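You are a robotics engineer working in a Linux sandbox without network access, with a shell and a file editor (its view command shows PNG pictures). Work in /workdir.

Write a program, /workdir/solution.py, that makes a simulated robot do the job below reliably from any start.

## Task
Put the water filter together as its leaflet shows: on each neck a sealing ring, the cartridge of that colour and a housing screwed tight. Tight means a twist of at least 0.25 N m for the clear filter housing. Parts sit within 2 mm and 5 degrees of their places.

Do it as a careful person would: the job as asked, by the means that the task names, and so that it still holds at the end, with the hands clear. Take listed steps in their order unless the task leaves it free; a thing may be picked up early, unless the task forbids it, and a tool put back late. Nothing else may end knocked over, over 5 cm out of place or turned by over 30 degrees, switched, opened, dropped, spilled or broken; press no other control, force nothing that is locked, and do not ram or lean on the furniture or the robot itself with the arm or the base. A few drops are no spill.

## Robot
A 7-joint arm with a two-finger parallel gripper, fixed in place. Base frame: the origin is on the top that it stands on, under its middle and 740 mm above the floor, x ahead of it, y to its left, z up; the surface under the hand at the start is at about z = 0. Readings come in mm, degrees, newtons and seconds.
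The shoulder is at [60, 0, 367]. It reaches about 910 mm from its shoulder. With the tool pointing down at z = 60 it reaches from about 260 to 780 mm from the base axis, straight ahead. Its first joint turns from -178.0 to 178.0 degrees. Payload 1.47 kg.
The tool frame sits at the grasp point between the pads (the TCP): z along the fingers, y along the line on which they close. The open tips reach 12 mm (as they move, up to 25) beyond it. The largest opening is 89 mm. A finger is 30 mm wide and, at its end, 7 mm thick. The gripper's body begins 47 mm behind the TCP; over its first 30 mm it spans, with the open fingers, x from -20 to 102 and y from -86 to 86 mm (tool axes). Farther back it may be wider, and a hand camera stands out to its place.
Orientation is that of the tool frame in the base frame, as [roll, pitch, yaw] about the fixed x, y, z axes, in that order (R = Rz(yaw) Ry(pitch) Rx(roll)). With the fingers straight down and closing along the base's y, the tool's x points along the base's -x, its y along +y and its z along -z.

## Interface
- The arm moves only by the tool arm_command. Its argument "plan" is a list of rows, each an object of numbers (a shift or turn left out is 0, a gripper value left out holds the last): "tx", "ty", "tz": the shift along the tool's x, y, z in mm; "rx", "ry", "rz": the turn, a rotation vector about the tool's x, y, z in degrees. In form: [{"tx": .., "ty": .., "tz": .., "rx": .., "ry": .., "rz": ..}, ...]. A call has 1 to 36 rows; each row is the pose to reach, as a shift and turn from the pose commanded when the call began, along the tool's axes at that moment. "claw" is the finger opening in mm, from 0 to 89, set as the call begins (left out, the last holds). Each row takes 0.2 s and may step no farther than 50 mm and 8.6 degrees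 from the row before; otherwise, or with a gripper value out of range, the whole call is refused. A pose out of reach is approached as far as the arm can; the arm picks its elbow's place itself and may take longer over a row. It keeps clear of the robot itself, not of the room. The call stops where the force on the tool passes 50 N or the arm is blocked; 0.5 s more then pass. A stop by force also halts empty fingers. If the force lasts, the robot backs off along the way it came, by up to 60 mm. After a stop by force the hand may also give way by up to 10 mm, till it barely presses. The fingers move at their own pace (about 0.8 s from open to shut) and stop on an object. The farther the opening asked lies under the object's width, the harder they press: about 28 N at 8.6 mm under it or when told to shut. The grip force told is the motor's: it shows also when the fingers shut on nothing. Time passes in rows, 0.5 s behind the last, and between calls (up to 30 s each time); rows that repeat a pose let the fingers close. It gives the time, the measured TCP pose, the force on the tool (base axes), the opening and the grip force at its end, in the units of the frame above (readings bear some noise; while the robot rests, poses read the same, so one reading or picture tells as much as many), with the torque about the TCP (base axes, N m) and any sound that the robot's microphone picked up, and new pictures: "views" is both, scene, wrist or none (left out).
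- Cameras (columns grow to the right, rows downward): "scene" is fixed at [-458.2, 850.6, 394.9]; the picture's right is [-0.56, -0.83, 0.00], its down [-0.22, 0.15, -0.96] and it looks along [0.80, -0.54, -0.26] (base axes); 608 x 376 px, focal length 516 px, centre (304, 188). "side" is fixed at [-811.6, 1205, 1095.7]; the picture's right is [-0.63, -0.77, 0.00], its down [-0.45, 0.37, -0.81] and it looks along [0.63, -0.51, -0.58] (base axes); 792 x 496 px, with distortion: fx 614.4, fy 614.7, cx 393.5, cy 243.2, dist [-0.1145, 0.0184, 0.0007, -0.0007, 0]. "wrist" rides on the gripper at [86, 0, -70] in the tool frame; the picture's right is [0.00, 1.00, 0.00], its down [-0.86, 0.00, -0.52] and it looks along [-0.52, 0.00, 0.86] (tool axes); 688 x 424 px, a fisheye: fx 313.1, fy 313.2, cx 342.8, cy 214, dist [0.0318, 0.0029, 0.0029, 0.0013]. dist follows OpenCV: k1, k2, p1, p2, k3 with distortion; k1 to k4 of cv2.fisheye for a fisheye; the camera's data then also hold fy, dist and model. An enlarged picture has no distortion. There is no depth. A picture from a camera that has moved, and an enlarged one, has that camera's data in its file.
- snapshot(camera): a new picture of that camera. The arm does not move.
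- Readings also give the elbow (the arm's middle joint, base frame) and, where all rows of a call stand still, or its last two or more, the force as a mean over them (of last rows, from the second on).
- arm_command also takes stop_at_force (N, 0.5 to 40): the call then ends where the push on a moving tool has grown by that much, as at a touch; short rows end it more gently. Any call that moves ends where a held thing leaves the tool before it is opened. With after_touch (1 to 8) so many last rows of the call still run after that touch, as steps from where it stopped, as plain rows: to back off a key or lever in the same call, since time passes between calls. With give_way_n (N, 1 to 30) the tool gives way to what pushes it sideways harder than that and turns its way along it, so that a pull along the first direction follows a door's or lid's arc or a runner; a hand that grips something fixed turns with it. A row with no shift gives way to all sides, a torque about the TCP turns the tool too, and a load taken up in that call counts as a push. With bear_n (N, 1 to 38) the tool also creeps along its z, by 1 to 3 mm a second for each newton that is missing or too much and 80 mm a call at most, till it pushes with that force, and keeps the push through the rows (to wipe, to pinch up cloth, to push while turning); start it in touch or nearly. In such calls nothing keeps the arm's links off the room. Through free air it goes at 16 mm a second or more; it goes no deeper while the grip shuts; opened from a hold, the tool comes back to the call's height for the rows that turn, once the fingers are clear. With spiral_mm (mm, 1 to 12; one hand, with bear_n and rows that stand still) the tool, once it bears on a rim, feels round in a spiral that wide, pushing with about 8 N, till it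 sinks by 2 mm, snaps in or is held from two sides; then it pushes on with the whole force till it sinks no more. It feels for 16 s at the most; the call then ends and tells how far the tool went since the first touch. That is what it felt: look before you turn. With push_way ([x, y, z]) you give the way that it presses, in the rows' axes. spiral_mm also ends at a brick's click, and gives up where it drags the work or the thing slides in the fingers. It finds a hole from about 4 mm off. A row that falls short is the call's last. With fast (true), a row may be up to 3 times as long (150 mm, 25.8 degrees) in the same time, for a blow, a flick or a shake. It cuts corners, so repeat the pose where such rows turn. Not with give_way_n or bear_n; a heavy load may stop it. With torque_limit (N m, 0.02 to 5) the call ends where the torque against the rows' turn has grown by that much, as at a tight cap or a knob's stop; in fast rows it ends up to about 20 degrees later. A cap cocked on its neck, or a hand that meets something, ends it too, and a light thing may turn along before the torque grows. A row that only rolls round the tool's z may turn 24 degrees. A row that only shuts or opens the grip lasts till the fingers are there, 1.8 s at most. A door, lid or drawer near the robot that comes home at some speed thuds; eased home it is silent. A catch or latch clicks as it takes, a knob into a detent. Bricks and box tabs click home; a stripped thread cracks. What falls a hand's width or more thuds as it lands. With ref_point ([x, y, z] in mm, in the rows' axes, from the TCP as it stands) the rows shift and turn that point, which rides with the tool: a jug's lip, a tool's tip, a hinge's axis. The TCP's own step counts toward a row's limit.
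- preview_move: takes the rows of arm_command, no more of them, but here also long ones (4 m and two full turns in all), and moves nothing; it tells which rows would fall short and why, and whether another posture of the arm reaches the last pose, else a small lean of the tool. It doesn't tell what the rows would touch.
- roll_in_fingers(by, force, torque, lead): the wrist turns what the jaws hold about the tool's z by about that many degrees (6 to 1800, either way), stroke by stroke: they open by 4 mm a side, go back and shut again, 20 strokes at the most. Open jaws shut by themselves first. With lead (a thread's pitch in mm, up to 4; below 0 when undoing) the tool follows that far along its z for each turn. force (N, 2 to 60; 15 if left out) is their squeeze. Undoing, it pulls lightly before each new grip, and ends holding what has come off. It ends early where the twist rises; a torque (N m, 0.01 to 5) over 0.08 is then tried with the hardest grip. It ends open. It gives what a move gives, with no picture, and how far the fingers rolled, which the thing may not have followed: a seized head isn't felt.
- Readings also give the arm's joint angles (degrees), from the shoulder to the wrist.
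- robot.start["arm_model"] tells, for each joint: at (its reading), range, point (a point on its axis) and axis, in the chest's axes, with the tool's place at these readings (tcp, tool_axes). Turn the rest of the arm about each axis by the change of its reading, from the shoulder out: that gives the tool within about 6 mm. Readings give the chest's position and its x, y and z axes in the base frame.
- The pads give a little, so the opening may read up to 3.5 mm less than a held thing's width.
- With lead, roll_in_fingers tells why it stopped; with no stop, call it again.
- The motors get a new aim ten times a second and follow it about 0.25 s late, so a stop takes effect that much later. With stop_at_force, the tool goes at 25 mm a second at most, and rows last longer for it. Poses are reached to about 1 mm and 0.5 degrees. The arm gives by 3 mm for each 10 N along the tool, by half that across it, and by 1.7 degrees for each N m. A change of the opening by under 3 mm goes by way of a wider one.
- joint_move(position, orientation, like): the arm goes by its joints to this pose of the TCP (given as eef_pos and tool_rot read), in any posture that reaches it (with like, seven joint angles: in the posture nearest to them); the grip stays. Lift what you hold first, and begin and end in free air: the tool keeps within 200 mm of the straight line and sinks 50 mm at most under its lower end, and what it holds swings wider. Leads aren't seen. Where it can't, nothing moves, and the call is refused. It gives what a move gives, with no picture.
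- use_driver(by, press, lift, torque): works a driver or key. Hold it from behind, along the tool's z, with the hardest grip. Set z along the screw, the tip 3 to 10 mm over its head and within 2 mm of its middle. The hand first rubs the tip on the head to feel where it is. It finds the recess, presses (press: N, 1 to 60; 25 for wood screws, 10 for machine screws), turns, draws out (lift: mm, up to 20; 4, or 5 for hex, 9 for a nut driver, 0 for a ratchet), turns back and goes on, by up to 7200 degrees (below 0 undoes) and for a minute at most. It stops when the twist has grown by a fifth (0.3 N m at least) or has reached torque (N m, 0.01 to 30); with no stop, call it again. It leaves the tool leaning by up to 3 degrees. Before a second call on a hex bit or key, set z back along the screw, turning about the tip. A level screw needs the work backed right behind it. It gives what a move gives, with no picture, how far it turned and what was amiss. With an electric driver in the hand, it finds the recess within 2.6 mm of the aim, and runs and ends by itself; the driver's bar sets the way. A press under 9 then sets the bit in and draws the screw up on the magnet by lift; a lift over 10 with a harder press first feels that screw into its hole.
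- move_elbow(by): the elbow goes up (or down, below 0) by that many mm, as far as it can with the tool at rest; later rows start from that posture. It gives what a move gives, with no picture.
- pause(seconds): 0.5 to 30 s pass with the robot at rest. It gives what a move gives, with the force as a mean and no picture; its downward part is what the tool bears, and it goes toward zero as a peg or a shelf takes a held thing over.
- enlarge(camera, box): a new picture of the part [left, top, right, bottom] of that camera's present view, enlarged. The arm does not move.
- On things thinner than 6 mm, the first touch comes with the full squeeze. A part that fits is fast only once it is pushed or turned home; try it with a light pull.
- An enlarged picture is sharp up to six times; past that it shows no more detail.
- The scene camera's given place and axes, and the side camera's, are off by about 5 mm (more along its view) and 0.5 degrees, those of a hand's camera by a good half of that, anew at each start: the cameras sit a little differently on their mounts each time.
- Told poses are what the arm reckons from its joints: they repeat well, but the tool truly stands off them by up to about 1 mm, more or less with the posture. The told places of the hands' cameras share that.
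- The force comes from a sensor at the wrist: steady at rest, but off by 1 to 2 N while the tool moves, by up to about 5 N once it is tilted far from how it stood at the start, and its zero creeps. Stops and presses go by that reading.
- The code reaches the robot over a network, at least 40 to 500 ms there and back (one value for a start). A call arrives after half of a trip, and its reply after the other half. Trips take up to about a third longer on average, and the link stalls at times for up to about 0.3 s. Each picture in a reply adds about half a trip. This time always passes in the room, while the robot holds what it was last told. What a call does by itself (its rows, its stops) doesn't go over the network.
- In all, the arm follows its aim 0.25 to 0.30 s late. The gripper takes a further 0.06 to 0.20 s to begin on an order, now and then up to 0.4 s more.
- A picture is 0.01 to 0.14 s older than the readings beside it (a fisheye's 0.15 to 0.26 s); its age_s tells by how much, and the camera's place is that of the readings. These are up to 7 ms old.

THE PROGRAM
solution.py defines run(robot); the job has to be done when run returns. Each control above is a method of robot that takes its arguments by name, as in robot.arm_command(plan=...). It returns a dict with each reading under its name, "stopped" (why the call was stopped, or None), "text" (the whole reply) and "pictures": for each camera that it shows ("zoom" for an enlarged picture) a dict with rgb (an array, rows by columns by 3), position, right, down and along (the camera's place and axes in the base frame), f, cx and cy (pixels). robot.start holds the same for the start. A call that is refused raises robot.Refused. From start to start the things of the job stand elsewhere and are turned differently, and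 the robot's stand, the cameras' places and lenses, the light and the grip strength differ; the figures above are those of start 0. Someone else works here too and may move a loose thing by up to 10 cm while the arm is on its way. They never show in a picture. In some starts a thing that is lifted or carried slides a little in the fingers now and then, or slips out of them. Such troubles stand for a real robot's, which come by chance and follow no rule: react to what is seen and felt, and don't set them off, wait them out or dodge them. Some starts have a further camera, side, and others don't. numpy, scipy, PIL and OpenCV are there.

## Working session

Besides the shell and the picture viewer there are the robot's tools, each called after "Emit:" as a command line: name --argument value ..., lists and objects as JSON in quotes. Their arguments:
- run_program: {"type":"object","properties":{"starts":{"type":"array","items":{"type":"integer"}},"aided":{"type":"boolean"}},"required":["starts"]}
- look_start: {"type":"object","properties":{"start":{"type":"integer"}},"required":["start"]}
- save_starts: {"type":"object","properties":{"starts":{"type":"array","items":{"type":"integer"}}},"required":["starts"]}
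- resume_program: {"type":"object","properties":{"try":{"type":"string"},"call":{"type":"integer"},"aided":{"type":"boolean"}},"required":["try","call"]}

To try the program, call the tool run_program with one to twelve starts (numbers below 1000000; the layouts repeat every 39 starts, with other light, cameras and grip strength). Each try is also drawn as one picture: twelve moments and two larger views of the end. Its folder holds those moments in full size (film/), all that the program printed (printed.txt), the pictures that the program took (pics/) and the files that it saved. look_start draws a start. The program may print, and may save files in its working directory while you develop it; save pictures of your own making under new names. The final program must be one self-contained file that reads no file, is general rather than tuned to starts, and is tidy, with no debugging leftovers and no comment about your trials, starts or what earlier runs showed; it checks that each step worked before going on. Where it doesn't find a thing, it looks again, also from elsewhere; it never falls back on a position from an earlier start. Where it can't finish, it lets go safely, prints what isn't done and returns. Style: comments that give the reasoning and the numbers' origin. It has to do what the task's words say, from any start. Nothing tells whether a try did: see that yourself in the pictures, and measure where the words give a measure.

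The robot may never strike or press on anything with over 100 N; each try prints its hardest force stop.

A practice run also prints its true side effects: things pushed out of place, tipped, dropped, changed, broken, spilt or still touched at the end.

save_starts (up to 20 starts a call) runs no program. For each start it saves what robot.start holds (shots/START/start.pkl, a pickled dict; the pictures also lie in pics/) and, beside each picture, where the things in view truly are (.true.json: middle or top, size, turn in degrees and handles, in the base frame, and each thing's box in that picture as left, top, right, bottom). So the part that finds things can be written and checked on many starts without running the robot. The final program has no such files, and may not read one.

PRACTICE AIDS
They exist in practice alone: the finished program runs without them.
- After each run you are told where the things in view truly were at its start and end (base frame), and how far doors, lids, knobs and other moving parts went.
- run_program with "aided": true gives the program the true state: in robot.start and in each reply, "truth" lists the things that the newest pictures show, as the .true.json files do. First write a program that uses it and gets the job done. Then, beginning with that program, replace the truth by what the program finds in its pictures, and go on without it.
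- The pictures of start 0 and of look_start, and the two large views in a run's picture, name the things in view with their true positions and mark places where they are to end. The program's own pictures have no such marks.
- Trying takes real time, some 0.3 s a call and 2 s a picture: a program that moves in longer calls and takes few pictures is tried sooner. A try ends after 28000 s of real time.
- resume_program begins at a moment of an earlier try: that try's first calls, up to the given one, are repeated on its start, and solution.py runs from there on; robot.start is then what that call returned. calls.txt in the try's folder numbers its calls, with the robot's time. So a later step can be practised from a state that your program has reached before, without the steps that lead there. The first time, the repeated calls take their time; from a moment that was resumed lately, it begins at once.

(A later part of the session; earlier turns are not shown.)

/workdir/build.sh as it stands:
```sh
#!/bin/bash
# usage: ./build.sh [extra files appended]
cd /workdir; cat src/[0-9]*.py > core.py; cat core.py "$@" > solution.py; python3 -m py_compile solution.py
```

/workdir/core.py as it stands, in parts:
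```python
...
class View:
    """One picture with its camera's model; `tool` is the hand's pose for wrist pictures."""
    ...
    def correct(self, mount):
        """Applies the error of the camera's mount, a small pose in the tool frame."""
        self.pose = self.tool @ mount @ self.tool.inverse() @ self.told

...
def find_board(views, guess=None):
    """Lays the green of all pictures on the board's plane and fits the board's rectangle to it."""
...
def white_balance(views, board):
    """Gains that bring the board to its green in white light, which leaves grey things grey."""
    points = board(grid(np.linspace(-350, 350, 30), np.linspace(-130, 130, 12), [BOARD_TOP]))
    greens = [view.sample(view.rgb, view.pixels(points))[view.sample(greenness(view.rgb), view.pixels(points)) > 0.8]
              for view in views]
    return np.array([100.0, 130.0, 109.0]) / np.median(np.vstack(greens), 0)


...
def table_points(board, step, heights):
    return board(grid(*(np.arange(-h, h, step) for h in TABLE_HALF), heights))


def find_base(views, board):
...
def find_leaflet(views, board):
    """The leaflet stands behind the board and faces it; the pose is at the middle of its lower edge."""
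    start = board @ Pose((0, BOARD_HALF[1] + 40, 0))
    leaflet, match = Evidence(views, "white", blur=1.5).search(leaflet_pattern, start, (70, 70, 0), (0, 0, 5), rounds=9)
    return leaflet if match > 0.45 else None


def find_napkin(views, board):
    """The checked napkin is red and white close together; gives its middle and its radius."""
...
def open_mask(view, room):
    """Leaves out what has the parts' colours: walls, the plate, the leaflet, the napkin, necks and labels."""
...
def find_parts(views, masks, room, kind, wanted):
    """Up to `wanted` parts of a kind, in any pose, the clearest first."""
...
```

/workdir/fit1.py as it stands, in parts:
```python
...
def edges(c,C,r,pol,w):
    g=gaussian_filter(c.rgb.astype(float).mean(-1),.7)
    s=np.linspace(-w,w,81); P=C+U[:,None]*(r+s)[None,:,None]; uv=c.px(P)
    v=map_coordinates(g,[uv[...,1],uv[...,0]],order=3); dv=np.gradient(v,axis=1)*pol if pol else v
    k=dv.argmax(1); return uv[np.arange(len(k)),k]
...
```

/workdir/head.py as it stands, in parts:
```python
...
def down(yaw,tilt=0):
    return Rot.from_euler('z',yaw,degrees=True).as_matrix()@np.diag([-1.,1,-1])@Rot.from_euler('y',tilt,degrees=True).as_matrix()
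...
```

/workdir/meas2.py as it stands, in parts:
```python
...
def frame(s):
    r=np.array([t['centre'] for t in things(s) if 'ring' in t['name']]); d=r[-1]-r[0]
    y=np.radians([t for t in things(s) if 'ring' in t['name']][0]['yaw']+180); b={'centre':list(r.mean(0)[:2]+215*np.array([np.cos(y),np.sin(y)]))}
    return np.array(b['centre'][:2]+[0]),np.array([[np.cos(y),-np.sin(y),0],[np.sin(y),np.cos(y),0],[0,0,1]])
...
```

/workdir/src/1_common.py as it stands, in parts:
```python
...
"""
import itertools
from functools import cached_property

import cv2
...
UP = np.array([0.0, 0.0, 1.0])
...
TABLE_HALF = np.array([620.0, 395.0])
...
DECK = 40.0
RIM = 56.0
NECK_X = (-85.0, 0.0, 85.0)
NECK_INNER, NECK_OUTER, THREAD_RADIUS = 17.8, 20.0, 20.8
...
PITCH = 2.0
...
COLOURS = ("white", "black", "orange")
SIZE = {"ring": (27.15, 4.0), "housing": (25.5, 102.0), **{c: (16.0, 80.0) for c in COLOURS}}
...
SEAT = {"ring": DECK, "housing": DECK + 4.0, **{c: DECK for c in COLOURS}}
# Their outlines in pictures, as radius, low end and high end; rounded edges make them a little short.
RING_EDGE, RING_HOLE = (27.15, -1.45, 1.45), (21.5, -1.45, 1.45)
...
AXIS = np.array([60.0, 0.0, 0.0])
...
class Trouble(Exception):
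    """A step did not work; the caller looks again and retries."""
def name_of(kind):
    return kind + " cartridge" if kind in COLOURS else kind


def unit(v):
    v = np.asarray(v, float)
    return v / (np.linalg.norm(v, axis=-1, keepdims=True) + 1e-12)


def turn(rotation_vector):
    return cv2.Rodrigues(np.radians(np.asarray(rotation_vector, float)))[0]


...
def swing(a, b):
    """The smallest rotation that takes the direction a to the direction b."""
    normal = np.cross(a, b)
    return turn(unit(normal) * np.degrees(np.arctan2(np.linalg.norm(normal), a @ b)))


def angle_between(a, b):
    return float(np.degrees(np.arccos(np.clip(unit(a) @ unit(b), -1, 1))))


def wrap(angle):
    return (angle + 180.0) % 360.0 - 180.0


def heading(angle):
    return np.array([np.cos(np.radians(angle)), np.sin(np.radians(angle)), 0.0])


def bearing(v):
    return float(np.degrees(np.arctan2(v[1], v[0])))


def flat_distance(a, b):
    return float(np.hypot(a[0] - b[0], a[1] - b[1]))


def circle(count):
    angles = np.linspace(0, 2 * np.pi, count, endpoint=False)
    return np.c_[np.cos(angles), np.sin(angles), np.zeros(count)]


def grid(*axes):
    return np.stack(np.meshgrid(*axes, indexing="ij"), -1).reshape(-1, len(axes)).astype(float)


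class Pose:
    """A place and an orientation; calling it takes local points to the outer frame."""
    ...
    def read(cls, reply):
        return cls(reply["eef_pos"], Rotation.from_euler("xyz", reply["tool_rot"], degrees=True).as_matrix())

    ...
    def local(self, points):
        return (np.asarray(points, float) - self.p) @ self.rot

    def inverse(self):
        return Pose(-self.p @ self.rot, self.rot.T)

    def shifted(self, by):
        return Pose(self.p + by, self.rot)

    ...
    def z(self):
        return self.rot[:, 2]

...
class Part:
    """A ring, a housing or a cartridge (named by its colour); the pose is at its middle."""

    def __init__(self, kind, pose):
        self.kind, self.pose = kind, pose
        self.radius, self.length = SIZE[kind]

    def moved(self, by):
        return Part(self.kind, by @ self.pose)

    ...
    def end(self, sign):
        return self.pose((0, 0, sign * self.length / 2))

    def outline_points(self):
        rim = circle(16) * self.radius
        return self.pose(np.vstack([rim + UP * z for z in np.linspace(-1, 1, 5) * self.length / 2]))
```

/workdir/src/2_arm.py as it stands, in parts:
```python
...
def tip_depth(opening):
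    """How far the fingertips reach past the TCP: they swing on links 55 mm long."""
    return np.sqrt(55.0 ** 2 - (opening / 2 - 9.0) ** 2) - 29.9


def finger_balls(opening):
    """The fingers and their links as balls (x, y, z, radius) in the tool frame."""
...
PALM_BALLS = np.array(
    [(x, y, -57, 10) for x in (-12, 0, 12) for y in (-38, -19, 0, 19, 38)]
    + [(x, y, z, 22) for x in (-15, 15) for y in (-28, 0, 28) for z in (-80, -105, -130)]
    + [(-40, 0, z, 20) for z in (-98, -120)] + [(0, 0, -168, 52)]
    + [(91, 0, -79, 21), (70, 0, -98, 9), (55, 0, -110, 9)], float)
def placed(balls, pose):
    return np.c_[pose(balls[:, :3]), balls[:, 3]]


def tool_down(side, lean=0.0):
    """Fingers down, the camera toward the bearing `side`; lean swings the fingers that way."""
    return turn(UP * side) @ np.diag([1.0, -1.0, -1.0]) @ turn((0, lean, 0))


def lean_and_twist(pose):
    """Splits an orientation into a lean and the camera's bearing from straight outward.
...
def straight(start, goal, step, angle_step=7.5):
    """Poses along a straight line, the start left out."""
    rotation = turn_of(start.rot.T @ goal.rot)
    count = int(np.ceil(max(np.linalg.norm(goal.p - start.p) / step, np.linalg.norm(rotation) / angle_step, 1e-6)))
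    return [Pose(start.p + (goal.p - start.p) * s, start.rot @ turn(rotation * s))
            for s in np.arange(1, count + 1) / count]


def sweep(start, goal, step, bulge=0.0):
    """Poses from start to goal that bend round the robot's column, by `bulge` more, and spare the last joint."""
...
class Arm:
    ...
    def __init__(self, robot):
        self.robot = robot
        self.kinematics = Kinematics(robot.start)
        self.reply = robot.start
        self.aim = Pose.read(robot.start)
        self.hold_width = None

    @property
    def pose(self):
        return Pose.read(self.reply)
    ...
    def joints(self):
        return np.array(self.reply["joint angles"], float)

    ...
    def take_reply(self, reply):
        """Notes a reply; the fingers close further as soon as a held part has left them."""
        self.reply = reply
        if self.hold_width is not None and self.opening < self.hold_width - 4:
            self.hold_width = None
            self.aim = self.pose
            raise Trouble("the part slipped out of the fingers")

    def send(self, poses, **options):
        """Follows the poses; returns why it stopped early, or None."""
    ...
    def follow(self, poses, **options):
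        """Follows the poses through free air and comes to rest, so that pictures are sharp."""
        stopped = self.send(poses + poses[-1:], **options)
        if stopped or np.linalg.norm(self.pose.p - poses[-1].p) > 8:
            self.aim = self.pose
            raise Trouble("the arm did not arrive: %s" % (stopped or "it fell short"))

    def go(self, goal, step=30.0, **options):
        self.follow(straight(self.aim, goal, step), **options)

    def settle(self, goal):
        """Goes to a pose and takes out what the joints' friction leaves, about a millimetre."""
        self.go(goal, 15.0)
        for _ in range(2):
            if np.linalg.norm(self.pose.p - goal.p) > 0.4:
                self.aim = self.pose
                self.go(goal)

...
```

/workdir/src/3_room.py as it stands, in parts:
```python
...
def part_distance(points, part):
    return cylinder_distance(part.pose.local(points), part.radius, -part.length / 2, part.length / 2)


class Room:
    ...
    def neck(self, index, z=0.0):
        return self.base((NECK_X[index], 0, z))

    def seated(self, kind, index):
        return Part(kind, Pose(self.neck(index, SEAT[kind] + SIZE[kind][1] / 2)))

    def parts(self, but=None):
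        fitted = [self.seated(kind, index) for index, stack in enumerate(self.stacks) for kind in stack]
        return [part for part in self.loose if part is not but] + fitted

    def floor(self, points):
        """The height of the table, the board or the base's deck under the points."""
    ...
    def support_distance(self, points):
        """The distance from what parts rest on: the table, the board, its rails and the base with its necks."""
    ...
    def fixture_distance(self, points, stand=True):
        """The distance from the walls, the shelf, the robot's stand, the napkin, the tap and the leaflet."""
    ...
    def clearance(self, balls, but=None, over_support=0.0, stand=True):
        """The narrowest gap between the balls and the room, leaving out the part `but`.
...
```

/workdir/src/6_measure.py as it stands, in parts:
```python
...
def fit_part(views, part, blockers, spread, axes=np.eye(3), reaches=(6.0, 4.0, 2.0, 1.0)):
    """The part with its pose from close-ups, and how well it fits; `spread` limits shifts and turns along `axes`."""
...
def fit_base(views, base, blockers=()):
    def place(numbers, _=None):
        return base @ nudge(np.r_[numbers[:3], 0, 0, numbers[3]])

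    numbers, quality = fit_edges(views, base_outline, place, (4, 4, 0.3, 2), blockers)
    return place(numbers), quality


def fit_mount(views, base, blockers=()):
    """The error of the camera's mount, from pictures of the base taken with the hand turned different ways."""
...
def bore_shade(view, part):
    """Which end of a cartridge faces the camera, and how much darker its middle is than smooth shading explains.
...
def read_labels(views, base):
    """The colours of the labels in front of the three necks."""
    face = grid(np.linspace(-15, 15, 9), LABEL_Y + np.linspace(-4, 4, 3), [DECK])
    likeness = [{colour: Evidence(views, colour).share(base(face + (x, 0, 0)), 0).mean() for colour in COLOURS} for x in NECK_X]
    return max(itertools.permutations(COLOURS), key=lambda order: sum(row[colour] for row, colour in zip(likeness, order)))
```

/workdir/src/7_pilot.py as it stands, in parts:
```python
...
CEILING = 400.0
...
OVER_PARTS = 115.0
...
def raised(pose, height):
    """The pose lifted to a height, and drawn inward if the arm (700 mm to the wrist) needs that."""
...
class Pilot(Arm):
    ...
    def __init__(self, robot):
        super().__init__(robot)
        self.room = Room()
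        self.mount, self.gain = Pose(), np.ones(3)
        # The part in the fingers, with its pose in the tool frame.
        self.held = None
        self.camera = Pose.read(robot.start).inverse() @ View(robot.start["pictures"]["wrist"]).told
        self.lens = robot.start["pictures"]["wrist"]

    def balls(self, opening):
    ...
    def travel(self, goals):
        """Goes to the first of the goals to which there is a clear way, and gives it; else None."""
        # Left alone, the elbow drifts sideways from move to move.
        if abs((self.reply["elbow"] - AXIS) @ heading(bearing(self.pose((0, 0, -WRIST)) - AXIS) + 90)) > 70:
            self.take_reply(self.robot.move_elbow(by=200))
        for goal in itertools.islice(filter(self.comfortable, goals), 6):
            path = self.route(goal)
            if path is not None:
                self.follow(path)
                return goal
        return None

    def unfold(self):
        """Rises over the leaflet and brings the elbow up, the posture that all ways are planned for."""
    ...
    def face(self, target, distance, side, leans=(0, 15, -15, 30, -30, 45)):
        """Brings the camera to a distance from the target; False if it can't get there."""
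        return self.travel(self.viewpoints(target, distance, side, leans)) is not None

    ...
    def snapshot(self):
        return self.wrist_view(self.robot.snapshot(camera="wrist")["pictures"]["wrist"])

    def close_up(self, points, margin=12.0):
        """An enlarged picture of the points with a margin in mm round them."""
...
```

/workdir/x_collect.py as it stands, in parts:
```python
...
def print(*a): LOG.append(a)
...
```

```bash
cd /workdir && python3 - <<'EOF'
p='src/2_arm.py'; s=open(p).read()
s=s.replace('''        self.hold_width = None

    @property
    def pose(self):''','''        # The part in the fingers, with its pose in the tool frame.
        self.held = None

    @property
    def pose(self):''')
s=s.replace('''        if self.hold_width is not None and self.opening < self.hold_width - 4:
            self.hold_width = None
            self.aim = self.pose
            raise Trouble("the part slipped out of the fingers")
''','''        if self.held is not None and self.opening < GRIP_WIDTH[self.held.kind] - 7:
            name, self.held = name_of(self.held.kind), None
            self.rejoin()
            raise Trouble("the %s slipped out of the fingers" % name)
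''')
s=s.replace('''        if stopped or np.linalg.norm(self.pose.p - poses[-1].p) > 8:
            self.aim = self.pose
''','''        if stopped or np.linalg.norm(self.pose.p - poses[-1].p) > 10:
            self.rejoin()
''')
a=s.index('    def settle(')
s=s[:a]+'''    def settle(self, goal, point):
        """Goes to a pose and takes out what the joints' friction leaves at a point of the tool frame."""
        for _ in range(3):
            self.rejoin()
            self.go(goal, 15.0)
            if flat_distance(self.pose(point), goal(point)) < 0.35:
                break

    def feel(self, goal, force):
        """Goes toward a pose at the slow pace of a guarded move; True if something pushed back."""
        return self.send(straight(self.aim, goal, 4.0) + [goal], stop_at_force=force) is not None

    def push_down(self, force, **options):
        self.send([self.aim] * 10, bear_n=force, push_way=(-UP @ self.aim.rot).tolist(), **options)

    def claw(self, opening):
        self.held = None
        self.send([self.aim], claw=float(opening))

    def rejoin(self):
        """Takes the measured pose for the aim: friction and pushing make the two drift apart."""
        self.aim = self.pose
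'''
open(p,'w').write(s)
p='src/1_common.py'; s=open(p).read()
s=s.replace('''# Their outlines''','''# The opening that reads in a grip, and the one for coming and going: about 5 mm to spare on each side.
# A ring's curved wall holds the flat pads apart by twice its thickness.
GRIP_WIDTH = {"ring": 11.0, "housing": 48.4, **{c: 31.6 for c in COLOURS}}
CLEAR_WIDTH = {"ring": 24.0, "housing": 62.0, **{c: 44.0 for c in COLOURS}}
# Their outlines''')
open(p,'w').write(s)
p='src/7_pilot.py'; s=open(p).read()
s=s.replace('''        # The part in the fingers, with its pose in the tool frame.
        self.held = None
''','')
s=s.replace('''                self.follow(path)
                return goal''','''                self.follow(path)
                self.rejoin()
                return goal''')
open(p,'w').write(s)
p='src/6_measure.py'; s=open(p).read()
s=s.replace("place, (4, 4, 0.3, 2), blockers)","place, (4, 4, 0.05, 2), blockers, (6.0, 4.0, 2.0, 1.0))")
open(p,'w').write(s)
EOF
cat > src/8_hand.py <<'EOF'


# ---------------------------------------------------------------- taking up and putting down

# The hand comes and goes along its fingers, from this far back; the tips are then clear of the part.
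STAND_OFF = 50.0
# A ring squashes when gripped across, so its wall is pinched, this far from its middle.
RING_GRIP = 21.3
# Of an outline that truly is where it is fitted, 0.8 and more lies on edges.
GOOD_FIT = 0.6


def grip_across(part, angle, roll, along, beyond):
    """The tool's pose for a grip across a cartridge or housing.

    The hand stands `angle` off the part's upper end and is rolled about its axis; the tips
    reach `beyond` the axis, at `along` from the part's middle.
    """
    axis = part.pose.z
    toward = UP if abs(axis[2]) < 0.7 else AXIS - part.pose.p
    side = turn(axis * roll) @ unit(toward - axis * (toward @ axis)) * (-1 if angle < 0 else 1)
    cos, sin, _ = heading(angle)
    back, x = cos * axis + sin * side, sin * axis - cos * side
    place = part.pose((0, 0, along)) + back * (tip_depth(GRIP_WIDTH[part.kind]) - beyond)
    return Pose(place, np.c_[x, np.cross(x, back), -back])


def angle_in_hand(held):
    return float(np.degrees(np.arctan2(held.pose.z[0], -held.pose.z[2])))


class Hand(Pilot):
    """Measures loose parts, takes them up, stands them upright and sets them down."""

    def examine(self, part):
        """Measures a part on two close-ups from different sides, and finds out which end is its upper one."""
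        for _ in range(2):
            if part.kind in COLOURS and abs(part.pose.z[2]) < 0.7:
                # A lying cartridge is seen from both ends, as flat as may be, to see its bore.
                sides, leans = bearing(part.pose.z) + np.array([0, 180]), (-20, -5, 10, 25, 40)
            else:
                sides, leans = bearing(part.pose.p - AXIS) + np.array([-50, 50]), (0, 15, -15, 30, -30, 45)
            sides = sorted(sides, key=lambda side: abs(wrap(side - self.pose.yaw)))
            views = [self.close_up(part.outline_points(), 25.0) for side in sides if self.face(part.pose.p, 210, side, leans)]
            if not views:
                raise Trouble("the camera can't get to the %s" % name_of(part.kind))
            seen, quality = measure_part(views, part, self.room.parts(part), self.room)
            shift = np.linalg.norm(seen.pose.p - part.pose.p)
            if quality < GOOD_FIT and shift < 15:
                break
            part.pose = seen.pose
            if shift < 15:
                if upside_down(views, part):
                    part.pose = Pose.along(part.pose.p, -part.pose.z)
                return
        raise Trouble("the %s is not where it was seen" % name_of(part.kind))

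    def twist_change(self, pose):
        return abs(lean_and_twist(pose)[1] - lean_and_twist(self.pose)[1])

    def hand_gap(self, pose, part):
        """The hand's least gap to other things on its way into a grip; supports may come 5 mm nearer."""
        opened, shut = self.balls(CLEAR_WIDTH[part.kind]), self.balls(GRIP_WIDTH[part.kind])
        balls = [placed(shut, pose)] + [placed(opened, pose.shifted(-pose.z * back)) for back in (0, STAND_OFF / 2, STAND_OFF)]
        return self.room.clearance(np.vstack(balls), but=part, over_support=5.0)

    def ring_grips(self, ring):
        """Grips on a ring's wall, the tips level with its underside; best where they land on both rails."""
        found = []
        for axis, side, hand in itertools.product([ring.pose.z, UP] if ring.tilt > 5 else [UP], range(0, 360, 15), (-90, 90)):
            outward = swing(UP, ring.pose.z) @ heading(side)
            place = ring.end(-1) + outward * RING_GRIP + axis * tip_depth(CLEAR_WIDTH["ring"])
            pose = Pose(place, swing(UP, axis) @ tool_down(side + hand))
            gap = self.hand_gap(pose, ring)
            if gap > 0:
                off_rails = abs(outward @ self.room.board.rot[:, 1])
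                found.append((10 * max(0.0, 4 - gap) + 10 * off_rails + 0.02 * self.twist_change(pose), pose))
        return [pose for _, pose in sorted(found, key=lambda item: item[0])]

    def straight_grips(self, part):
        """Grips from above with the part's axis along the fingers, as it is needed on a neck."""
        if part.kind == "ring":
            return self.ring_grips(part)
        if part.tilt > 35:
            return []
        # The pads lie on a cartridge's top 33 mm, and on a housing's tube just under its dome.
        along = part.length / 2 - (21.0 if part.kind == "housing" else 17.0)
        gaps = {roll: self.hand_gap(grip_across(part, 0, roll, along, 16.0), part) for roll in range(0, 360, 15)}
        grips = {roll: grip_across(part, 0, roll, along, 16.0) for roll, gap in gaps.items() if gap > 6.5}
        return [grips[roll] for roll in sorted(grips, key=lambda r: 0.05 * self.twist_change(grips[r]) - min(gaps[r], 20))]

    def slanted_grips(self, part):
        """Grips for a part that lies, stands on its head or is far out.

        Up to 70 degrees off its upper end it can be stood up at once, with the hand leaning
        that much; from the other grips it is first laid down nearer by and the right way round.
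        """
        if part.kind == "ring":
            return
        choices = []
        for size, sign, roll in itertools.product((15, 25, 35, 45, 55, 65, 78, 90, 105, 120, 135), (-1, 1), range(0, 360, 10)):
            pose = grip_across(part, sign * size, roll, 0.0, 0.0)
            lean, later = angle_between(pose.z, -UP), size if size < 70 else abs(size - 90)
            if lean < 60:
                choices.append((max(lean, later) + 60 * abs(pose.rot[2, 1]) + 200 * (size > 70), sign * size, roll))
        for _, angle, roll in sorted(choices):
            for along, beyond in itertools.product((0.18 * part.length, 0.0), (14.0, 10.0, 7.0, 5.0)):
                pose = grip_across(part, angle, roll, along, beyond)
                if self.hand_gap(pose, part) > 6.5 and (part_distance(pose(PALM_BALLS[:, :3]), part) - PALM_BALLS[:, 3]).min() > 4:
                    yield pose
                    break

    def take(self, part, grips):
        """Takes a part by the first grip that the arm can get to; False if there is none."""
        kind = part.kind
        if self.opening != CLEAR_WIDTH[kind]:
            self.claw(CLEAR_WIDTH[kind])
        above = self.travel(grip.shifted(-grip.z * STAND_OFF) for grip in filter(self.comfortable, grips))
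        if above is None:
            return False
        # One last look: the part may have been moved meanwhile.
        seen, quality = fit_part([self.close_up(part.outline_points())], part, self.room.parts(part), (3, 3, 0.3, 0.3, 0.3, 1))
        if quality < GOOD_FIT - 0.1:
            raise Trouble("the %s is no longer where it was" % name_of(kind))
        above, part.pose = above.shifted(seen.pose.p - part.pose.p), seen.pose
        self.go(above)
        # A ring is only 4 mm high, so the tips feel for what it lies on.
        grip = above.shifted(above.z * (STAND_OFF + (1.0 if kind == "ring" else 0.0)))
        if self.feel(grip, 3.0 if kind == "ring" else 5.0):
            if np.linalg.norm(grip.p - self.pose.p) > 4.0:
                raise Trouble("the fingers met something on the way to the %s" % name_of(kind))
            self.go(self.aim.shifted(-grip.z * 0.3))
        self.claw(0.0)
        if abs(self.opening - GRIP_WIDTH[kind]) > 4.0:
            self.claw(CLEAR_WIDTH[kind])
            raise Trouble("the fingers missed the %s" % name_of(kind))
        self.room.loose.remove(part)
        self.held = part.moved(self.pose.inverse())
        # Closing has drawn the part between the pads.
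        self.held.pose.p[1] = np.sign(self.held.pose.p[1]) * RING_GRIP if kind == "ring" else 0.0
        return True

    def fetch(self, part):
        """Takes a measured part from above; one that can't be taken so is first stood up on a free spot."""
        for _ in range(4):
            if self.take(part, self.straight_grips(part)):
                return
            if not self.take(part, self.slanted_grips(part)):
                raise Trouble("there is no way to grip the %s" % name_of(part.kind))
            part = self.set_down()
            self.examine(part)
        raise Trouble("the %s won't stand upright" % name_of(part.kind))

    def measure_held(self, view):
        """Finds the held part in a close-up. It can slide along the pads and turn between them, little else."""
        tool = self.pose
        expected = self.held.moved(tool)
        best = expected, 0.0
        for slide, angle in itertools.product((0, 8, -8, 16), (0, 10, -10, 20, -20)):
            start = self.held.moved(tool @ Pose((0, 0, slide)) @ Pose(UP * 10, turn((0, angle, 0))) @ Pose(-UP * 10))
            best = max(best, fit_part([view], start, (), (4, 0.5, 4, 1, 6, 1), tool.rot), key=lambda fit: fit[1])
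            if best[1] > 0.75:
                break
        if best[1] < GOOD_FIT - 0.1:
            raise Trouble("the %s has shifted in the fingers" % name_of(self.held.kind))
        self.held = best[0].moved(tool.inverse())

    def carrying(self, middle, axis, rot):
        """The tool's pose, turned little from `rot`, that gives the held part this middle and axis."""
        rot = swing(rot @ self.held.pose.z, axis) @ rot
        return Pose(middle - rot @ self.held.pose.p, rot)

    def free_spots(self):
        """Even places with room for the hand all round, in easy reach; the nearest first."""
        room = self.room
        spots = table_points(room.board, 20.0, [0.0])
        spots[:, 2] = room.floor(spots)
        reach = np.hypot(*(spots - AXIS)[:, :2].T)
        keep = (reach > 350) & (reach < 560) & (spots[:, 2] < DECK)
        keep &= (np.abs(room.board.local(spots)[:, :2]) < TABLE_HALF - 130).all(1)
        for around in np.vstack([circle(12) * 30, circle(20) * 55]):
            keep &= (room.floor(spots + around) == spots[:, 2]) & (room.support_distance(spots + around + UP * 15) > 14)
        gaps = np.min([room.fixture_distance(spots + UP * 40)] + [part_distance(spots + UP * 40, part) for part in room.parts()], 0)
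        costs = np.linalg.norm(spots - self.pose.p, axis=1) + 5 * np.maximum(0, 110 - gaps)
        picked = []
        for spot in spots[keep & (gaps > 60)][np.argsort(costs[keep & (gaps > 60)])]:
            if all(flat_distance(spot, other) > 50 for other in picked):
                picked.append(spot)
        return picked

    def set_down(self):
        """Sets the held part on a free spot, upright if its grip allows, and gives it back as a loose part."""
        angle = angle_in_hand(self.held)
        upright = abs(angle) < 72
        lean = angle if upright else angle - np.copysign(90, angle)
        height = self.held.length / 2 if upright else self.held.radius

        def hovering(spot, rot):
            return self.carrying(spot + UP * (height + 20), UP if upright else unit(rot @ self.held.pose.z * (1, 1, 0)), rot)

        def goals():
            for spot in self.free_spots():
                poses = [hovering(spot, tool_down(side, lean)) for side in range(0, 360, 15)]
                # The fingers had best point away from the robot, and a lying part's upper end toward it.
                inward = heading(bearing(AXIS - spot))
                for pose in sorted(poses, key=lambda pose: 0.005 * self.twist_change(pose) + pose.z @ inward)[:12 if upright else 24]:
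                    hand = placed(np.vstack([finger_balls(CLEAR_WIDTH[self.held.kind]), PALM_BALLS]), pose.shifted(-UP * 20))
                    if (upright or pose.rot @ self.held.pose.z @ inward > 0.3) and self.room.clearance(hand, over_support=19.0) > 15:
                        yield pose

        above = self.travel(goals())
        if above is None:
            raise Trouble("there is no free spot for the %s" % name_of(self.held.kind))
        spot = above(self.held.pose.p) - UP * (height + 20)
        self.measure_held(self.close_up(self.held.moved(self.pose).outline_points(), 20.0))
        self.go(hovering(spot, self.aim.rot), 15.0)
        return self.put_down()

    def put_down(self):
        """Lowers the held part till it touches, lets go and draws back."""
        lowest = self.held.moved(self.pose).outline_points()[:, 2].min()
        self.feel(self.aim.shifted(-UP * (lowest + 3)), 3.0)
        return self.release()

    def release(self):
        part = self.held.moved(self.pose)
        self.claw(CLEAR_WIDTH[part.kind])
        self.room.loose.append(part)
        self.withdraw()
        return part

    def withdraw(self):
        self.rejoin()
        self.go(self.aim.shifted(-self.aim.z * STAND_OFF), 12.0)
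        self.rejoin()

    def let_go(self):
        """After a trouble: sets down what the hand holds, on a free spot or else right there, and draws back."""
        for way in (self.set_down, self.put_down):
            if self.held is not None:
                with suppress(Trouble, self.robot.Refused):
                    way()
                    return
        if self.aim.p[2] < CEILING - STAND_OFF:
            with suppress(Trouble, self.robot.Refused):
                self.withdraw()
EOF
cat >> src/6_measure.py <<'EOF'


def upside_down(views, part):
    """Whether a part's axis is to be turned round: a cartridge's bore is at its lower end, a ring has none."""
    if part.kind not in COLOURS:
        return part.kind == "ring" and part.tilt > 90
    shades = filter(None, (bore_shade(view, part) for view in views))
    return sum(sign * np.clip(shade - 0.08, -0.05, 0.1) for sign, shade in shades) > 0
EOF
cat > src/9_job.py <<'EOF'


# ---------------------------------------------------------------- the job

# Places of the board's frame to look at: the board and the table round it, then the table's outskirts.
NEAR_SPOTS = ((-380, -130), (-380, 130), (-130, 100), (-130, -100), (120, -30), (150, 130), (370, 100), (370, -100))
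FAR_SPOTS = ((480, 220), (480, -220), (250, -270), (0, -270), (-250, -270), (-500, -220), (-500, 220), (-20, 0))
# The task asks for 0.25 N m; a third more covers the wrist sensor's error.
TIGHT = 0.33
ATTEMPTS = 8


class Job(Hand):
    """Finds the kit and fits its parts in the leaflet's order, checking each."""

    def __init__(self, robot):
        super().__init__(robot)
        self.labels = None
        self.surveyed = False

    def missing(self, kind):
        return (1 if kind in COLOURS else 3) - sum(stack.count(kind) for stack in self.room.stacks)

    def find_table(self):
        """Finds the board, by which the table and the walls are known, turning the camera about if need be."""
        views = [View(picture) for picture in self.robot.start["pictures"].values()]
        self.room.board = find_board(views)
        self.unfold()
        for twist in (-120, -40, 40, 120):
            if self.room.board is None:
                self.follow(sweep(self.aim, Pose(self.aim.p, tool_down(bearing(self.aim.p - AXIS) + twist)), 30.0))
                views.append(self.snapshot())
                self.room.board = find_board(views)
        if self.room.board is None:
            raise Trouble("the parts board is not to be seen")

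    def look_round(self, spots):
        targets = [self.room.board((x, y, 0)) for x, y in spots]
        if flat_distance(targets[-1], self.pose.p) < flat_distance(targets[0], self.pose.p):
            targets.reverse()
        views = []
        for target in targets:
            if self.face(target, 410, bearing(target - AXIS), (20, 5, -10, -25)):
                # Open fingers hide the least.
                if self.opening < 80:
                    self.claw(89.0)
                views.append(self.snapshot())
        if not views:
            self.unfold()
            raise Trouble("the arm finds no way to look round")
        return views

    def find_fixtures(self, views):
        room = self.room
        room.board = find_board(views, room.board) or room.board
        self.gain = white_balance(views, room.board)
        for view in views:
            view.gain = self.gain
        room.leaflet = find_leaflet(views, room.board) or room.leaflet
        room.napkin = find_napkin(views, room.board) or room.napkin
        base = find_base(views, room.board)
        if room.leaflet is None or (base or room.base) is None:
            raise Trouble("the filter base or the leaflet is not to be seen")
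        # Close-ups tell the base's place far better, as long as it has stayed there.
        if base is not None and (room.base is None or flat_distance(base.p, room.base.p) > 10 or abs(wrap(base.yaw - room.base.yaw)) > 6):
            room.base = base.shifted(UP * (0.0 if room.base is None else room.base.p[2]))

    def neck_area(self, indices):
        return np.vstack([self.room.base(grid(NECK_X[index] + np.array([-25, 25]), (-48, 25), (DECK, RIM))) for index in indices])

    def base_views(self):
        middle = self.room.neck(1, 50)
        sides = bearing(middle - AXIS) + np.array([-110, 0, 110])
        if lean_and_twist(self.pose)[1] > 0:
            sides = sides[::-1]
        distance = 215 + 30 * max(map(len, self.room.stacks))
        return [self.close_up(self.neck_area(range(3))) for side in sides if self.face(middle, distance, side)]

    def calibrate(self):
        """Measures the base and, by turning the hand over it, the camera's true mount; reads the labels."""
        views = self.base_views()
        mount, base, quality = fit_mount(views, self.room.base) if len(views) > 1 else (None, None, 0.0)
        if quality < GOOD_FIT:
            self.room.base = None
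            raise Trouble("the filter base could not be measured")
        self.mount, self.room.base = mount, base
        for view in views:
            view.correct(mount)
        self.labels = read_labels(views, base)

    def find_loose_parts(self, views):
        """Lists the parts that are not fitted yet; True if all were seen clearly."""
        room = self.room
        room.unknown_height, room.loose = -np.inf, []
        for view in views:
            view.correct(self.mount)
        masks = [open_mask(view, room) for view in views]
        fitted, complete = room.parts(), True
        for kind in filter(self.missing, SIZE):
            found = [(part, match) for part, match in find_parts(views, masks, room, kind, 1 if kind in COLOURS else 3)
                     if all(other.kind != kind or np.linalg.norm(other.pose.p - part.pose.p) > 20 for other in fitted)]
            found = found[:self.missing(kind)]
            room.loose += [part for part, _ in found]
            complete &= sum(match > 0.55 for _, match in found) == self.missing(kind)
        return complete

    def survey(self, thorough):
        """Looks over the whole table and finds everything anew."""
        room = self.room
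        if room.board is None:
            self.find_table()
        room.unknown_height, room.loose = max(room.unknown_height, OVER_PARTS), []
        views = self.look_round(NEAR_SPOTS + (FAR_SPOTS if thorough else ()))
        known = room.base
        self.find_fixtures(views)
        room.unknown_height = OVER_PARTS
        if self.labels is None:
            self.calibrate()
        elif room.base is not known or thorough:
            base, quality = fit_base(self.base_views(), room.base, room.parts())
            room.base = base if quality > GOOD_FIT - 0.1 else room.base
        if not self.find_loose_parts(views) and not thorough:
            room.unknown_height = OVER_PARTS
            self.find_loose_parts(views + self.look_round(FAR_SPOTS))
        self.surveyed = True

    def over_neck(self, index, bottom, rot):
        return self.carrying(self.room.neck(index, bottom + self.held.length / 2), UP, rot)

    def carry_to(self, index, bottom):
        """Brings the held part over a neck, if possible with the camera on the labels' side."""
        kind = self.held.kind
        hand = np.vstack([finger_balls(CLEAR_WIDTH[kind]), PALM_BALLS])
        lowest = RIM if kind == "ring" else SEAT[kind]
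        turns = [tool_down(self.room.base.yaw - 90 + side) for side in sorted(range(-165, 181, 15), key=abs)]
        if self.travel(self.over_neck(index, bottom, rot) for rot in turns
                       if self.room.clearance(placed(hand, self.over_neck(index, lowest, rot)), over_support=15.0) > 8) is None:
            raise Trouble("there is no way to the neck")

    def align(self, index, bottom):
        """Lines the held part up with the neck. Both are measured in one picture, so the camera's errors cancel."""
        room = self.room
        for _ in range(3):
            nearby = [other for other in range(3) if abs(other - index) < 2]
            view = self.close_up(np.vstack([self.neck_area(nearby), self.held.moved(self.pose).outline_points()]))
            self.measure_held(view)
            if abs(angle_in_hand(self.held)) > 15:
                raise Trouble("the %s has turned in the fingers" % name_of(self.held.kind))
            base, quality = fit_base([view], room.base, room.parts() + [self.held.moved(self.pose)])
            if quality < GOOD_FIT - 0.1:
                raise Trouble("the filter base is not where it was")
            room.base = base
            goal = self.over_neck(index, bottom, self.aim.rot)
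            near = np.linalg.norm(goal.p - self.pose.p) < 6
            self.go(goal, 15.0)
            if near:
                return
        raise Trouble("the %s does not stay put in the fingers" % name_of(self.held.kind))

    def held_bottom(self):
        return self.room.base.local(self.pose(self.held.end(-1)))[2]

    def lower(self, index, deepest, force):
        """Lowers the held part onto the neck, centred once more just over the rim."""
        rot = self.aim.rot
        if not self.feel(self.over_neck(index, RIM + 5, rot), force):
            self.settle(self.over_neck(index, RIM + 5, rot), self.held.end(-1))
            self.feel(self.over_neck(index, deepest, rot), force)

    def place(self, index):
        """Puts the held part on a neck and lets go of it."""
        kind = self.held.kind
        # A housing has to pass over its cartridge.
        hover = DECK + SIZE["white"][1] + 14 if kind == "housing" else RIM + 20
        self.carry_to(index, hover)
        # A ring is let go at the rim, where the inner finger lands, and drops round the neck.
        # A cartridge sticks 9 mm short of home, and a housing rests on the thread 6 mm short.
        deepest, highest = {"ring": (RIM - 4, RIM + 4), "housing": (SEAT[kind], RIM - 3)}.get(kind, (SEAT[kind], RIM - 5))
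        for again in (False, True):
            self.align(index, hover)
            self.lower(index, deepest, 3.0 if kind == "ring" else 5.0)
            if again and kind != "ring" and highest < self.held_bottom() < RIM + 2:
                self.push_down(9.0, spiral_mm=3.0)
            if self.held_bottom() < highest:
                if kind in COLOURS:
                    self.push_down(15.0)
                return self.release()
            self.rejoin()
            self.go(self.aim.shifted(UP * (hover - self.held_bottom())), 12.0)
        raise Trouble("the %s does not go onto its neck" % name_of(kind))

    def come_down(self, index, height, opening, swept=(0,)):
        """Brings the empty hand to a height over a neck; its turns by the angles `swept` must be clear too."""
        self.claw(opening)
        part = min(self.room.loose, key=lambda part: flat_distance(part.pose.p, self.room.neck(index)))
        grips = [Pose(self.room.neck(index, height), tool_down(side)) for side in range(0, 360, 15)]
        grips = [grip for grip in sorted(grips, key=self.twist_change) if all(self.room.clearance(
            placed(self.balls(opening), grip @ Pose(rot=turn(UP * angle))), but=part, over_support=10.0) > 1 for angle in swept)]
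        above = Pose(self.room.neck(index, height + STAND_OFF), self.aim.rot)
        if not (grips and flat_distance(above.p, self.pose.p) < 10 and self.twist_change(grips[0]) < 20):
            above = self.travel(grip.shifted(UP * STAND_OFF) for grip in grips)
        if above is None:
            raise Trouble("something is in the hand's way at the neck")
        above = Pose(above.p, swing(above.z, -UP) @ above.rot)
        self.go(above)
        return above.shifted(-UP * STAND_OFF)

    def press_home(self, part, index):
        """Presses a ring down with a fingertip on either side of the neck, or a cartridge with both on its top."""
        opening, force = (45.0, 6.0) if part.kind == "ring" else (0.0, 20.0)
        goal = self.come_down(index, SEAT[part.kind] + part.length + tip_depth(opening) + 0.5, opening)
        self.feel(goal, 4.0)
        self.push_down(force)
        self.withdraw()

    def screw_tight(self, index):
        """Turns a housing till it is tight: some three turns, by the tube just under its dome."""
        height = SEAT["housing"] + SIZE["housing"][1] - 9
        grip = self.come_down(index, height, CLEAR_WIDTH["housing"], range(0, 360, 30))
        if self.feel(grip, 5.0):
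            raise Trouble("the fingers met something on the way to the housing")
        self.settle(grip, (0, 0, 0))
        for _ in range(3):
            self.take_reply(self.robot.roll_in_fingers(by=1300, force=20, torque=TIGHT, lead=PITCH))
            if self.reply["stopped"]:
                break
        tight = "torque asked for" in (self.reply["stopped"] or "")
        self.withdraw()
        if not tight:
            raise Trouble("the housing did not come tight")

    def sits_home(self, part, index):
        """Looks at a part on its neck. The task allows 2 mm and 5 degrees; a little is kept for the measuring."""
        home = self.room.seated(part.kind, index)
        view = self.close_up(home.outline_points())
        seen, quality = fit_part([view], home, self.room.parts(part) + self.room.necks(part.kind), (0.5, 0.5, 5, 3, 3, 3))
        return quality > GOOD_FIT - 0.1 and np.linalg.norm(seen.pose.p - home.pose.p) < 1.6 and seen.tilt < 4

    def is_on_neck(self, part, index):
        """Whether a part is far enough down on a neck to be pressed or screwed home."""
        lower_end = self.room.base.local(part.end(-1)) - (NECK_X[index], 0, 0)
        return np.hypot(*lower_end[:2]) < 3 and lower_end[2] < RIM - 2 and part.tilt < (20 if part.kind == "ring" else 6)

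    def fit(self, kind, index):
        room = self.room
        parts = [part for part in room.loose if part.kind == kind]
        if not parts:
            raise Trouble("the %s is not to be seen" % name_of(kind))
        part = min(parts, key=lambda part: flat_distance(part.pose.p, room.neck(index)))
        self.examine(part)
        if not self.is_on_neck(part, index):
            self.fetch(part)
            part = self.place(index)
        elif kind != "housing":
            self.press_home(part, index)
        if kind == "housing":
            self.screw_tight(index)
        if not self.sits_home(part, index):
            raise Trouble("the %s does not sit home" % name_of(kind))
        room.loose.remove(part)
        room.stacks[index].append(kind)

    def next_step(self):
        """The kind and the neck that are due: the leaflet has all rings first, then the cartridges, then the housings."""
        room = self.room
        level = min(map(len, room.stacks))
        steps = [(("ring", self.labels[index], "housing")[level], index) for index, stack in enumerate(room.stacks) if len(stack) == level]
        # A part that has been left on a neck is seen to first.
        return min(steps, key=lambda step: not any(
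            part.kind == step[0] and flat_distance(part.pose.p, room.neck(step[1])) < 30 for part in room.loose))

    def assemble(self):
        failures = 0
        while min(map(len, self.room.stacks)) < 3 and failures < ATTEMPTS:
            try:
                if not self.surveyed:
                    self.survey(thorough=failures > 1)
                self.fit(*self.next_step())
                failures = 0
            except (Trouble, self.robot.Refused) as trouble:
                print("Looking again, because", trouble)
                failures, self.surveyed = failures + 1, False
                self.let_go()

    def finish(self):
        """Takes the hand well clear and tells what is not done."""
        with suppress(Trouble, self.robot.Refused):
            self.go(raised(self.aim, 300.0))
        for index, stack in enumerate(self.room.stacks):
            for name in ("ring", "cartridge", "housing")[len(stack):]:
                print("Not done: the %s of neck %d from the inlet" % (name, index + 1))
        if min(map(len, self.room.stacks)) == 3:
            print("The filter is put together.")


def run(robot):
    job = Job(robot)
    job.assemble()
    job.finish()
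EOF
python3 - <<'EOF'
p='/workdir/src/1_common.py'; s=open(p).read()
s=s.replace("import itertools\n","import itertools\nfrom contextlib import suppress\n")
s=s.replace('''    def __init__(self, kind, pose):
        self.kind, self.pose = kind, pose
        self.radius, self.length = SIZE[kind]
''','''    def __init__(self, kind, pose, size=None):
        self.kind, self.pose = kind, pose
        self.radius, self.length = size or SIZE[kind]
''')
open(p,'w').write(s)
p='/workdir/src/3_room.py'; s=open(p).read()
s=s.replace('''    def parts(self, but=None):''','''    def necks(self):
        """The necks as parts, for telling what they hide."""
        return [Part("neck", Pose(self.neck(index, (DECK + RIM) / 2)), (NECK_OUTER - 1, RIM - DECK - 2)) for index in range(3)]

    def parts(self, but=None):''')
open(p,'w').write(s)
p='/workdir/src/9_job.py'; s=open(p).read()
s=s.replace("self.room.necks(part.kind)","self.room.necks()")
open(p,'w').write(s)
EOF
cat > dev_log.py <<'EOF'


# ---- development tracing (not part of the final program)
import time as _time, pickle as _pickle, traceback as _tb
np.set_printoptions(suppress=True, precision=1, linewidth=200)
_J = []; _T0 = _time.time(); _DEPTH = [0]; _N = [0]
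def _fmt(o):
    if isinstance(o, Part): return '%s@%s/%s' % (o.kind, o.pose.p, np.round(o.pose.z * 57.3, 0))
    if isinstance(o, Pose): return 'P%s/y%.1f/l%.0f' % (o.p, o.yaw, min(angle_between(o.z, -UP), angle_between(o.z, UP)))
    if isinstance(o, (float, np.floating)): return '%.2f' % o
    if isinstance(o, (tuple, list)): return '(' + ', '.join(map(_fmt, o[:6])) + ')'
    if isinstance(o, View): return 'V'
    if isinstance(o, (int, str, bool, type(None), np.ndarray, np.bool_)): return str(o)
    return '.'
def _log(*a):
    t = _J[0].reply['time'] if _J else 0
    with open('log.txt', 'a') as f: f.write('%4d %5.0f %4.0f ' % (_N[0], t, _time.time() - _T0) + ' ' * _DEPTH[0] + ' '.join(x if isinstance(x, str) else _fmt(x) for x in a) + '\n')
def _wrap(owner, name, args=0, enter=False, state=False):
    fn = globals()[name] if owner is None else getattr(owner, name)
    def w(*a, **k):
        shown = _fmt(list(a[1:1 + args])) if args else ''
        if enter: _log('>' + name, shown); _DEPTH[0] += 1
        try: r = fn(*a, **k)
        except Exception as e:
            if enter: _DEPTH[0] -= 1
            _log('!' + name, repr(e)[:200]); raise
        if enter: _DEPTH[0] -= 1
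        if not enter or r is not None or state:
            j = _J[0] if _J else None
            _log(name, '' if enter else shown, '->', r, *(('|', j.pose, 'w%.1f' % j.opening, 'F', np.array(j.reply['force']), 'J', j.joints.round(), j.reply.get('stopped')) if state else ()))
        return r
    if owner is None: globals()[name] = w
    else: setattr(owner, name, w)
for _n in ('find_base', 'find_leaflet', 'find_napkin', 'find_parts', 'fit_base', 'fit_mount', 'fit_part', 'bore_shade', 'read_labels'): _wrap(None, _n)
_mp = measure_part
def measure_part(*a):
    g = globals(); keep = g['fit_part']; g['fit_part'] = _FP
    try: r = _mp(*a)
    finally: g['fit_part'] = keep
    _log('measure_part', r); return r
_FP = fit_part.__closure__[[c.cell_contents.__class__.__name__ for c in fit_part.__closure__].index('function')].cell_contents
for _n in ('feel', 'push_down', 'settle', 'claw'): _wrap(Arm, _n, 1, state=True)
_wrap(Pilot, 'travel', state=True)
for _n in ('examine', 'take', 'set_down', 'let_go', 'release'): _wrap(Hand, _n, 1, True)
for _n in ('survey', 'fit', 'place', 'align', 'screw_tight', 'press_home', 'sits_home'): _wrap(Job, _n, 2, True)
_mh = Hand.measure_held
def _measure_held(self, view):
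    before = self.held; _mh(self, view); _log('held', before, '=>', self.held)
Hand.measure_held = _measure_held
class _Robot:
    def __init__(self, r): self._r = r; self.start = r.start; self.Refused = r.Refused
    def __getattr__(self, n):
        fn = getattr(self._r, n)
        def w(**k):
            r = fn(**k); _N[0] += 1
            if n in ('roll_in_fingers', 'move_elbow', 'joint_move'): _log(n, r['text'][:30], r['text'][-170:])
            elif n == 'arm_command' and r.get('stopped') and 'stop_at_force' not in k: _log('STOP', r['text'][-250:])
            elif n in ('enlarge', 'snapshot'): _log('pic', n)
            if 'sound' in r: _log('SOUND', str(r['sound']))
            return r
        return w
def run(robot):
    job = Job(_Robot(robot)); _J.append(job)
    try:
        job.assemble(); job.finish()
    except Exception:
        _log(_tb.format_exc()); print(_tb.format_exc()[-600:])
    _log('end', job.room.stacks)
EOF
./build.sh dev_log.py && echo ok
```

```text
ok
```

Emit:
run_program --starts '[0]'

```text
start 0: the program ran to its end; ended at 1334 s after 425 calls; force stops 0; side effects: filter housing0 is still touched; picture: runs/016_start0/film.png
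truly, at the start (base frame, mm): red sealing ring middle [184.0, 530.0, 22.0], turned 90.0 degrees; white filter cartridge middle [384.0, 108.0, 52.0], turned 119.0 degrees; red sealing ring middle [279.0, 530.0, 22.0], turned 90.0 degrees; black filter cartridge middle [264.0, 60.0, 52.0], turned -94.0 degrees; red sealing ring middle [374.0, 530.0, 22.0], turned 90.0 degrees; orange filter cartridge middle [247.0, -81.0, 40.0], turned 91.0 degrees; clear filter housing middle [99.0, 533.0, 51.0], turned 123.0 degrees; clear filter housing middle [330.0, 618.0, 63.0], turned 112.0 degrees; clear filter housing middle [378.0, 316.0, 63.0], turned -161.0 degrees; filter base middle [213.0, 300.0, 79.0], turned -90.0 degrees; green parts board middle [279.0, 315.0, 10.0], turned -90.0 degrees
truly, at the end (base frame, mm): red sealing ring middle [218.0, 415.0, 42.0], turned -89.0 degrees; white filter cartridge middle [217.0, 415.0, 80.0], turned -34.0 degrees; red sealing ring middle [218.0, 329.0, 42.0], turned -90.0 degrees; black filter cartridge middle [218.0, 330.0, 80.0], turned 25.0 degrees; red sealing ring middle [219.0, 245.0, 42.0], turned -89.0 degrees; orange filter cartridge middle [219.0, 245.0, 80.0], turned -116.0 degrees; clear filter housing middle [217.0, 415.0, 96.0], turned 152.0 degrees; clear filter housing middle [330.0, 618.0, 63.0], turned 112.0 degrees; clear filter housing middle [378.0, 316.0, 63.0], turned -161.0 degrees; filter base middle [212.0, 300.0, 79.0], turned -90.0 degrees; green parts board middle [279.0, 315.0, 10.0], turned -90.0 degrees; filter leaflet middle [549.0, 270.0, 133.0], turned -89.0 degrees; red napkin middle [262.0, 830.0, 15.0], its own corners [[311.0, 868.0, 1.0], [365.0, 816.0, 1.0], [214.0, 731.0, 6.0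], [180.0, 932.0, 1.0]], 35% lying open
Looking again, because the ring does not sit home
Looking again, because the arm did not arrive: it fell short
Looking again, because the arm did not arrive: it fell short
Looking again, because the arm did not arrive: it fell short
Looking again, because the arm did not arrive: it fell short
Looking again, because the arm did not arrive: it fell short
Looking again, because the arm did not arrive: it fell short
Looking again, because the arm did not arrive: it fell short
Looking again, because the arm did not arrive: it fell short
Not done: the housing of neck 1 from the inlet
Not done: the housing of neck 2 from the inlet
Not done: the housing of neck 3 from the inlet
```

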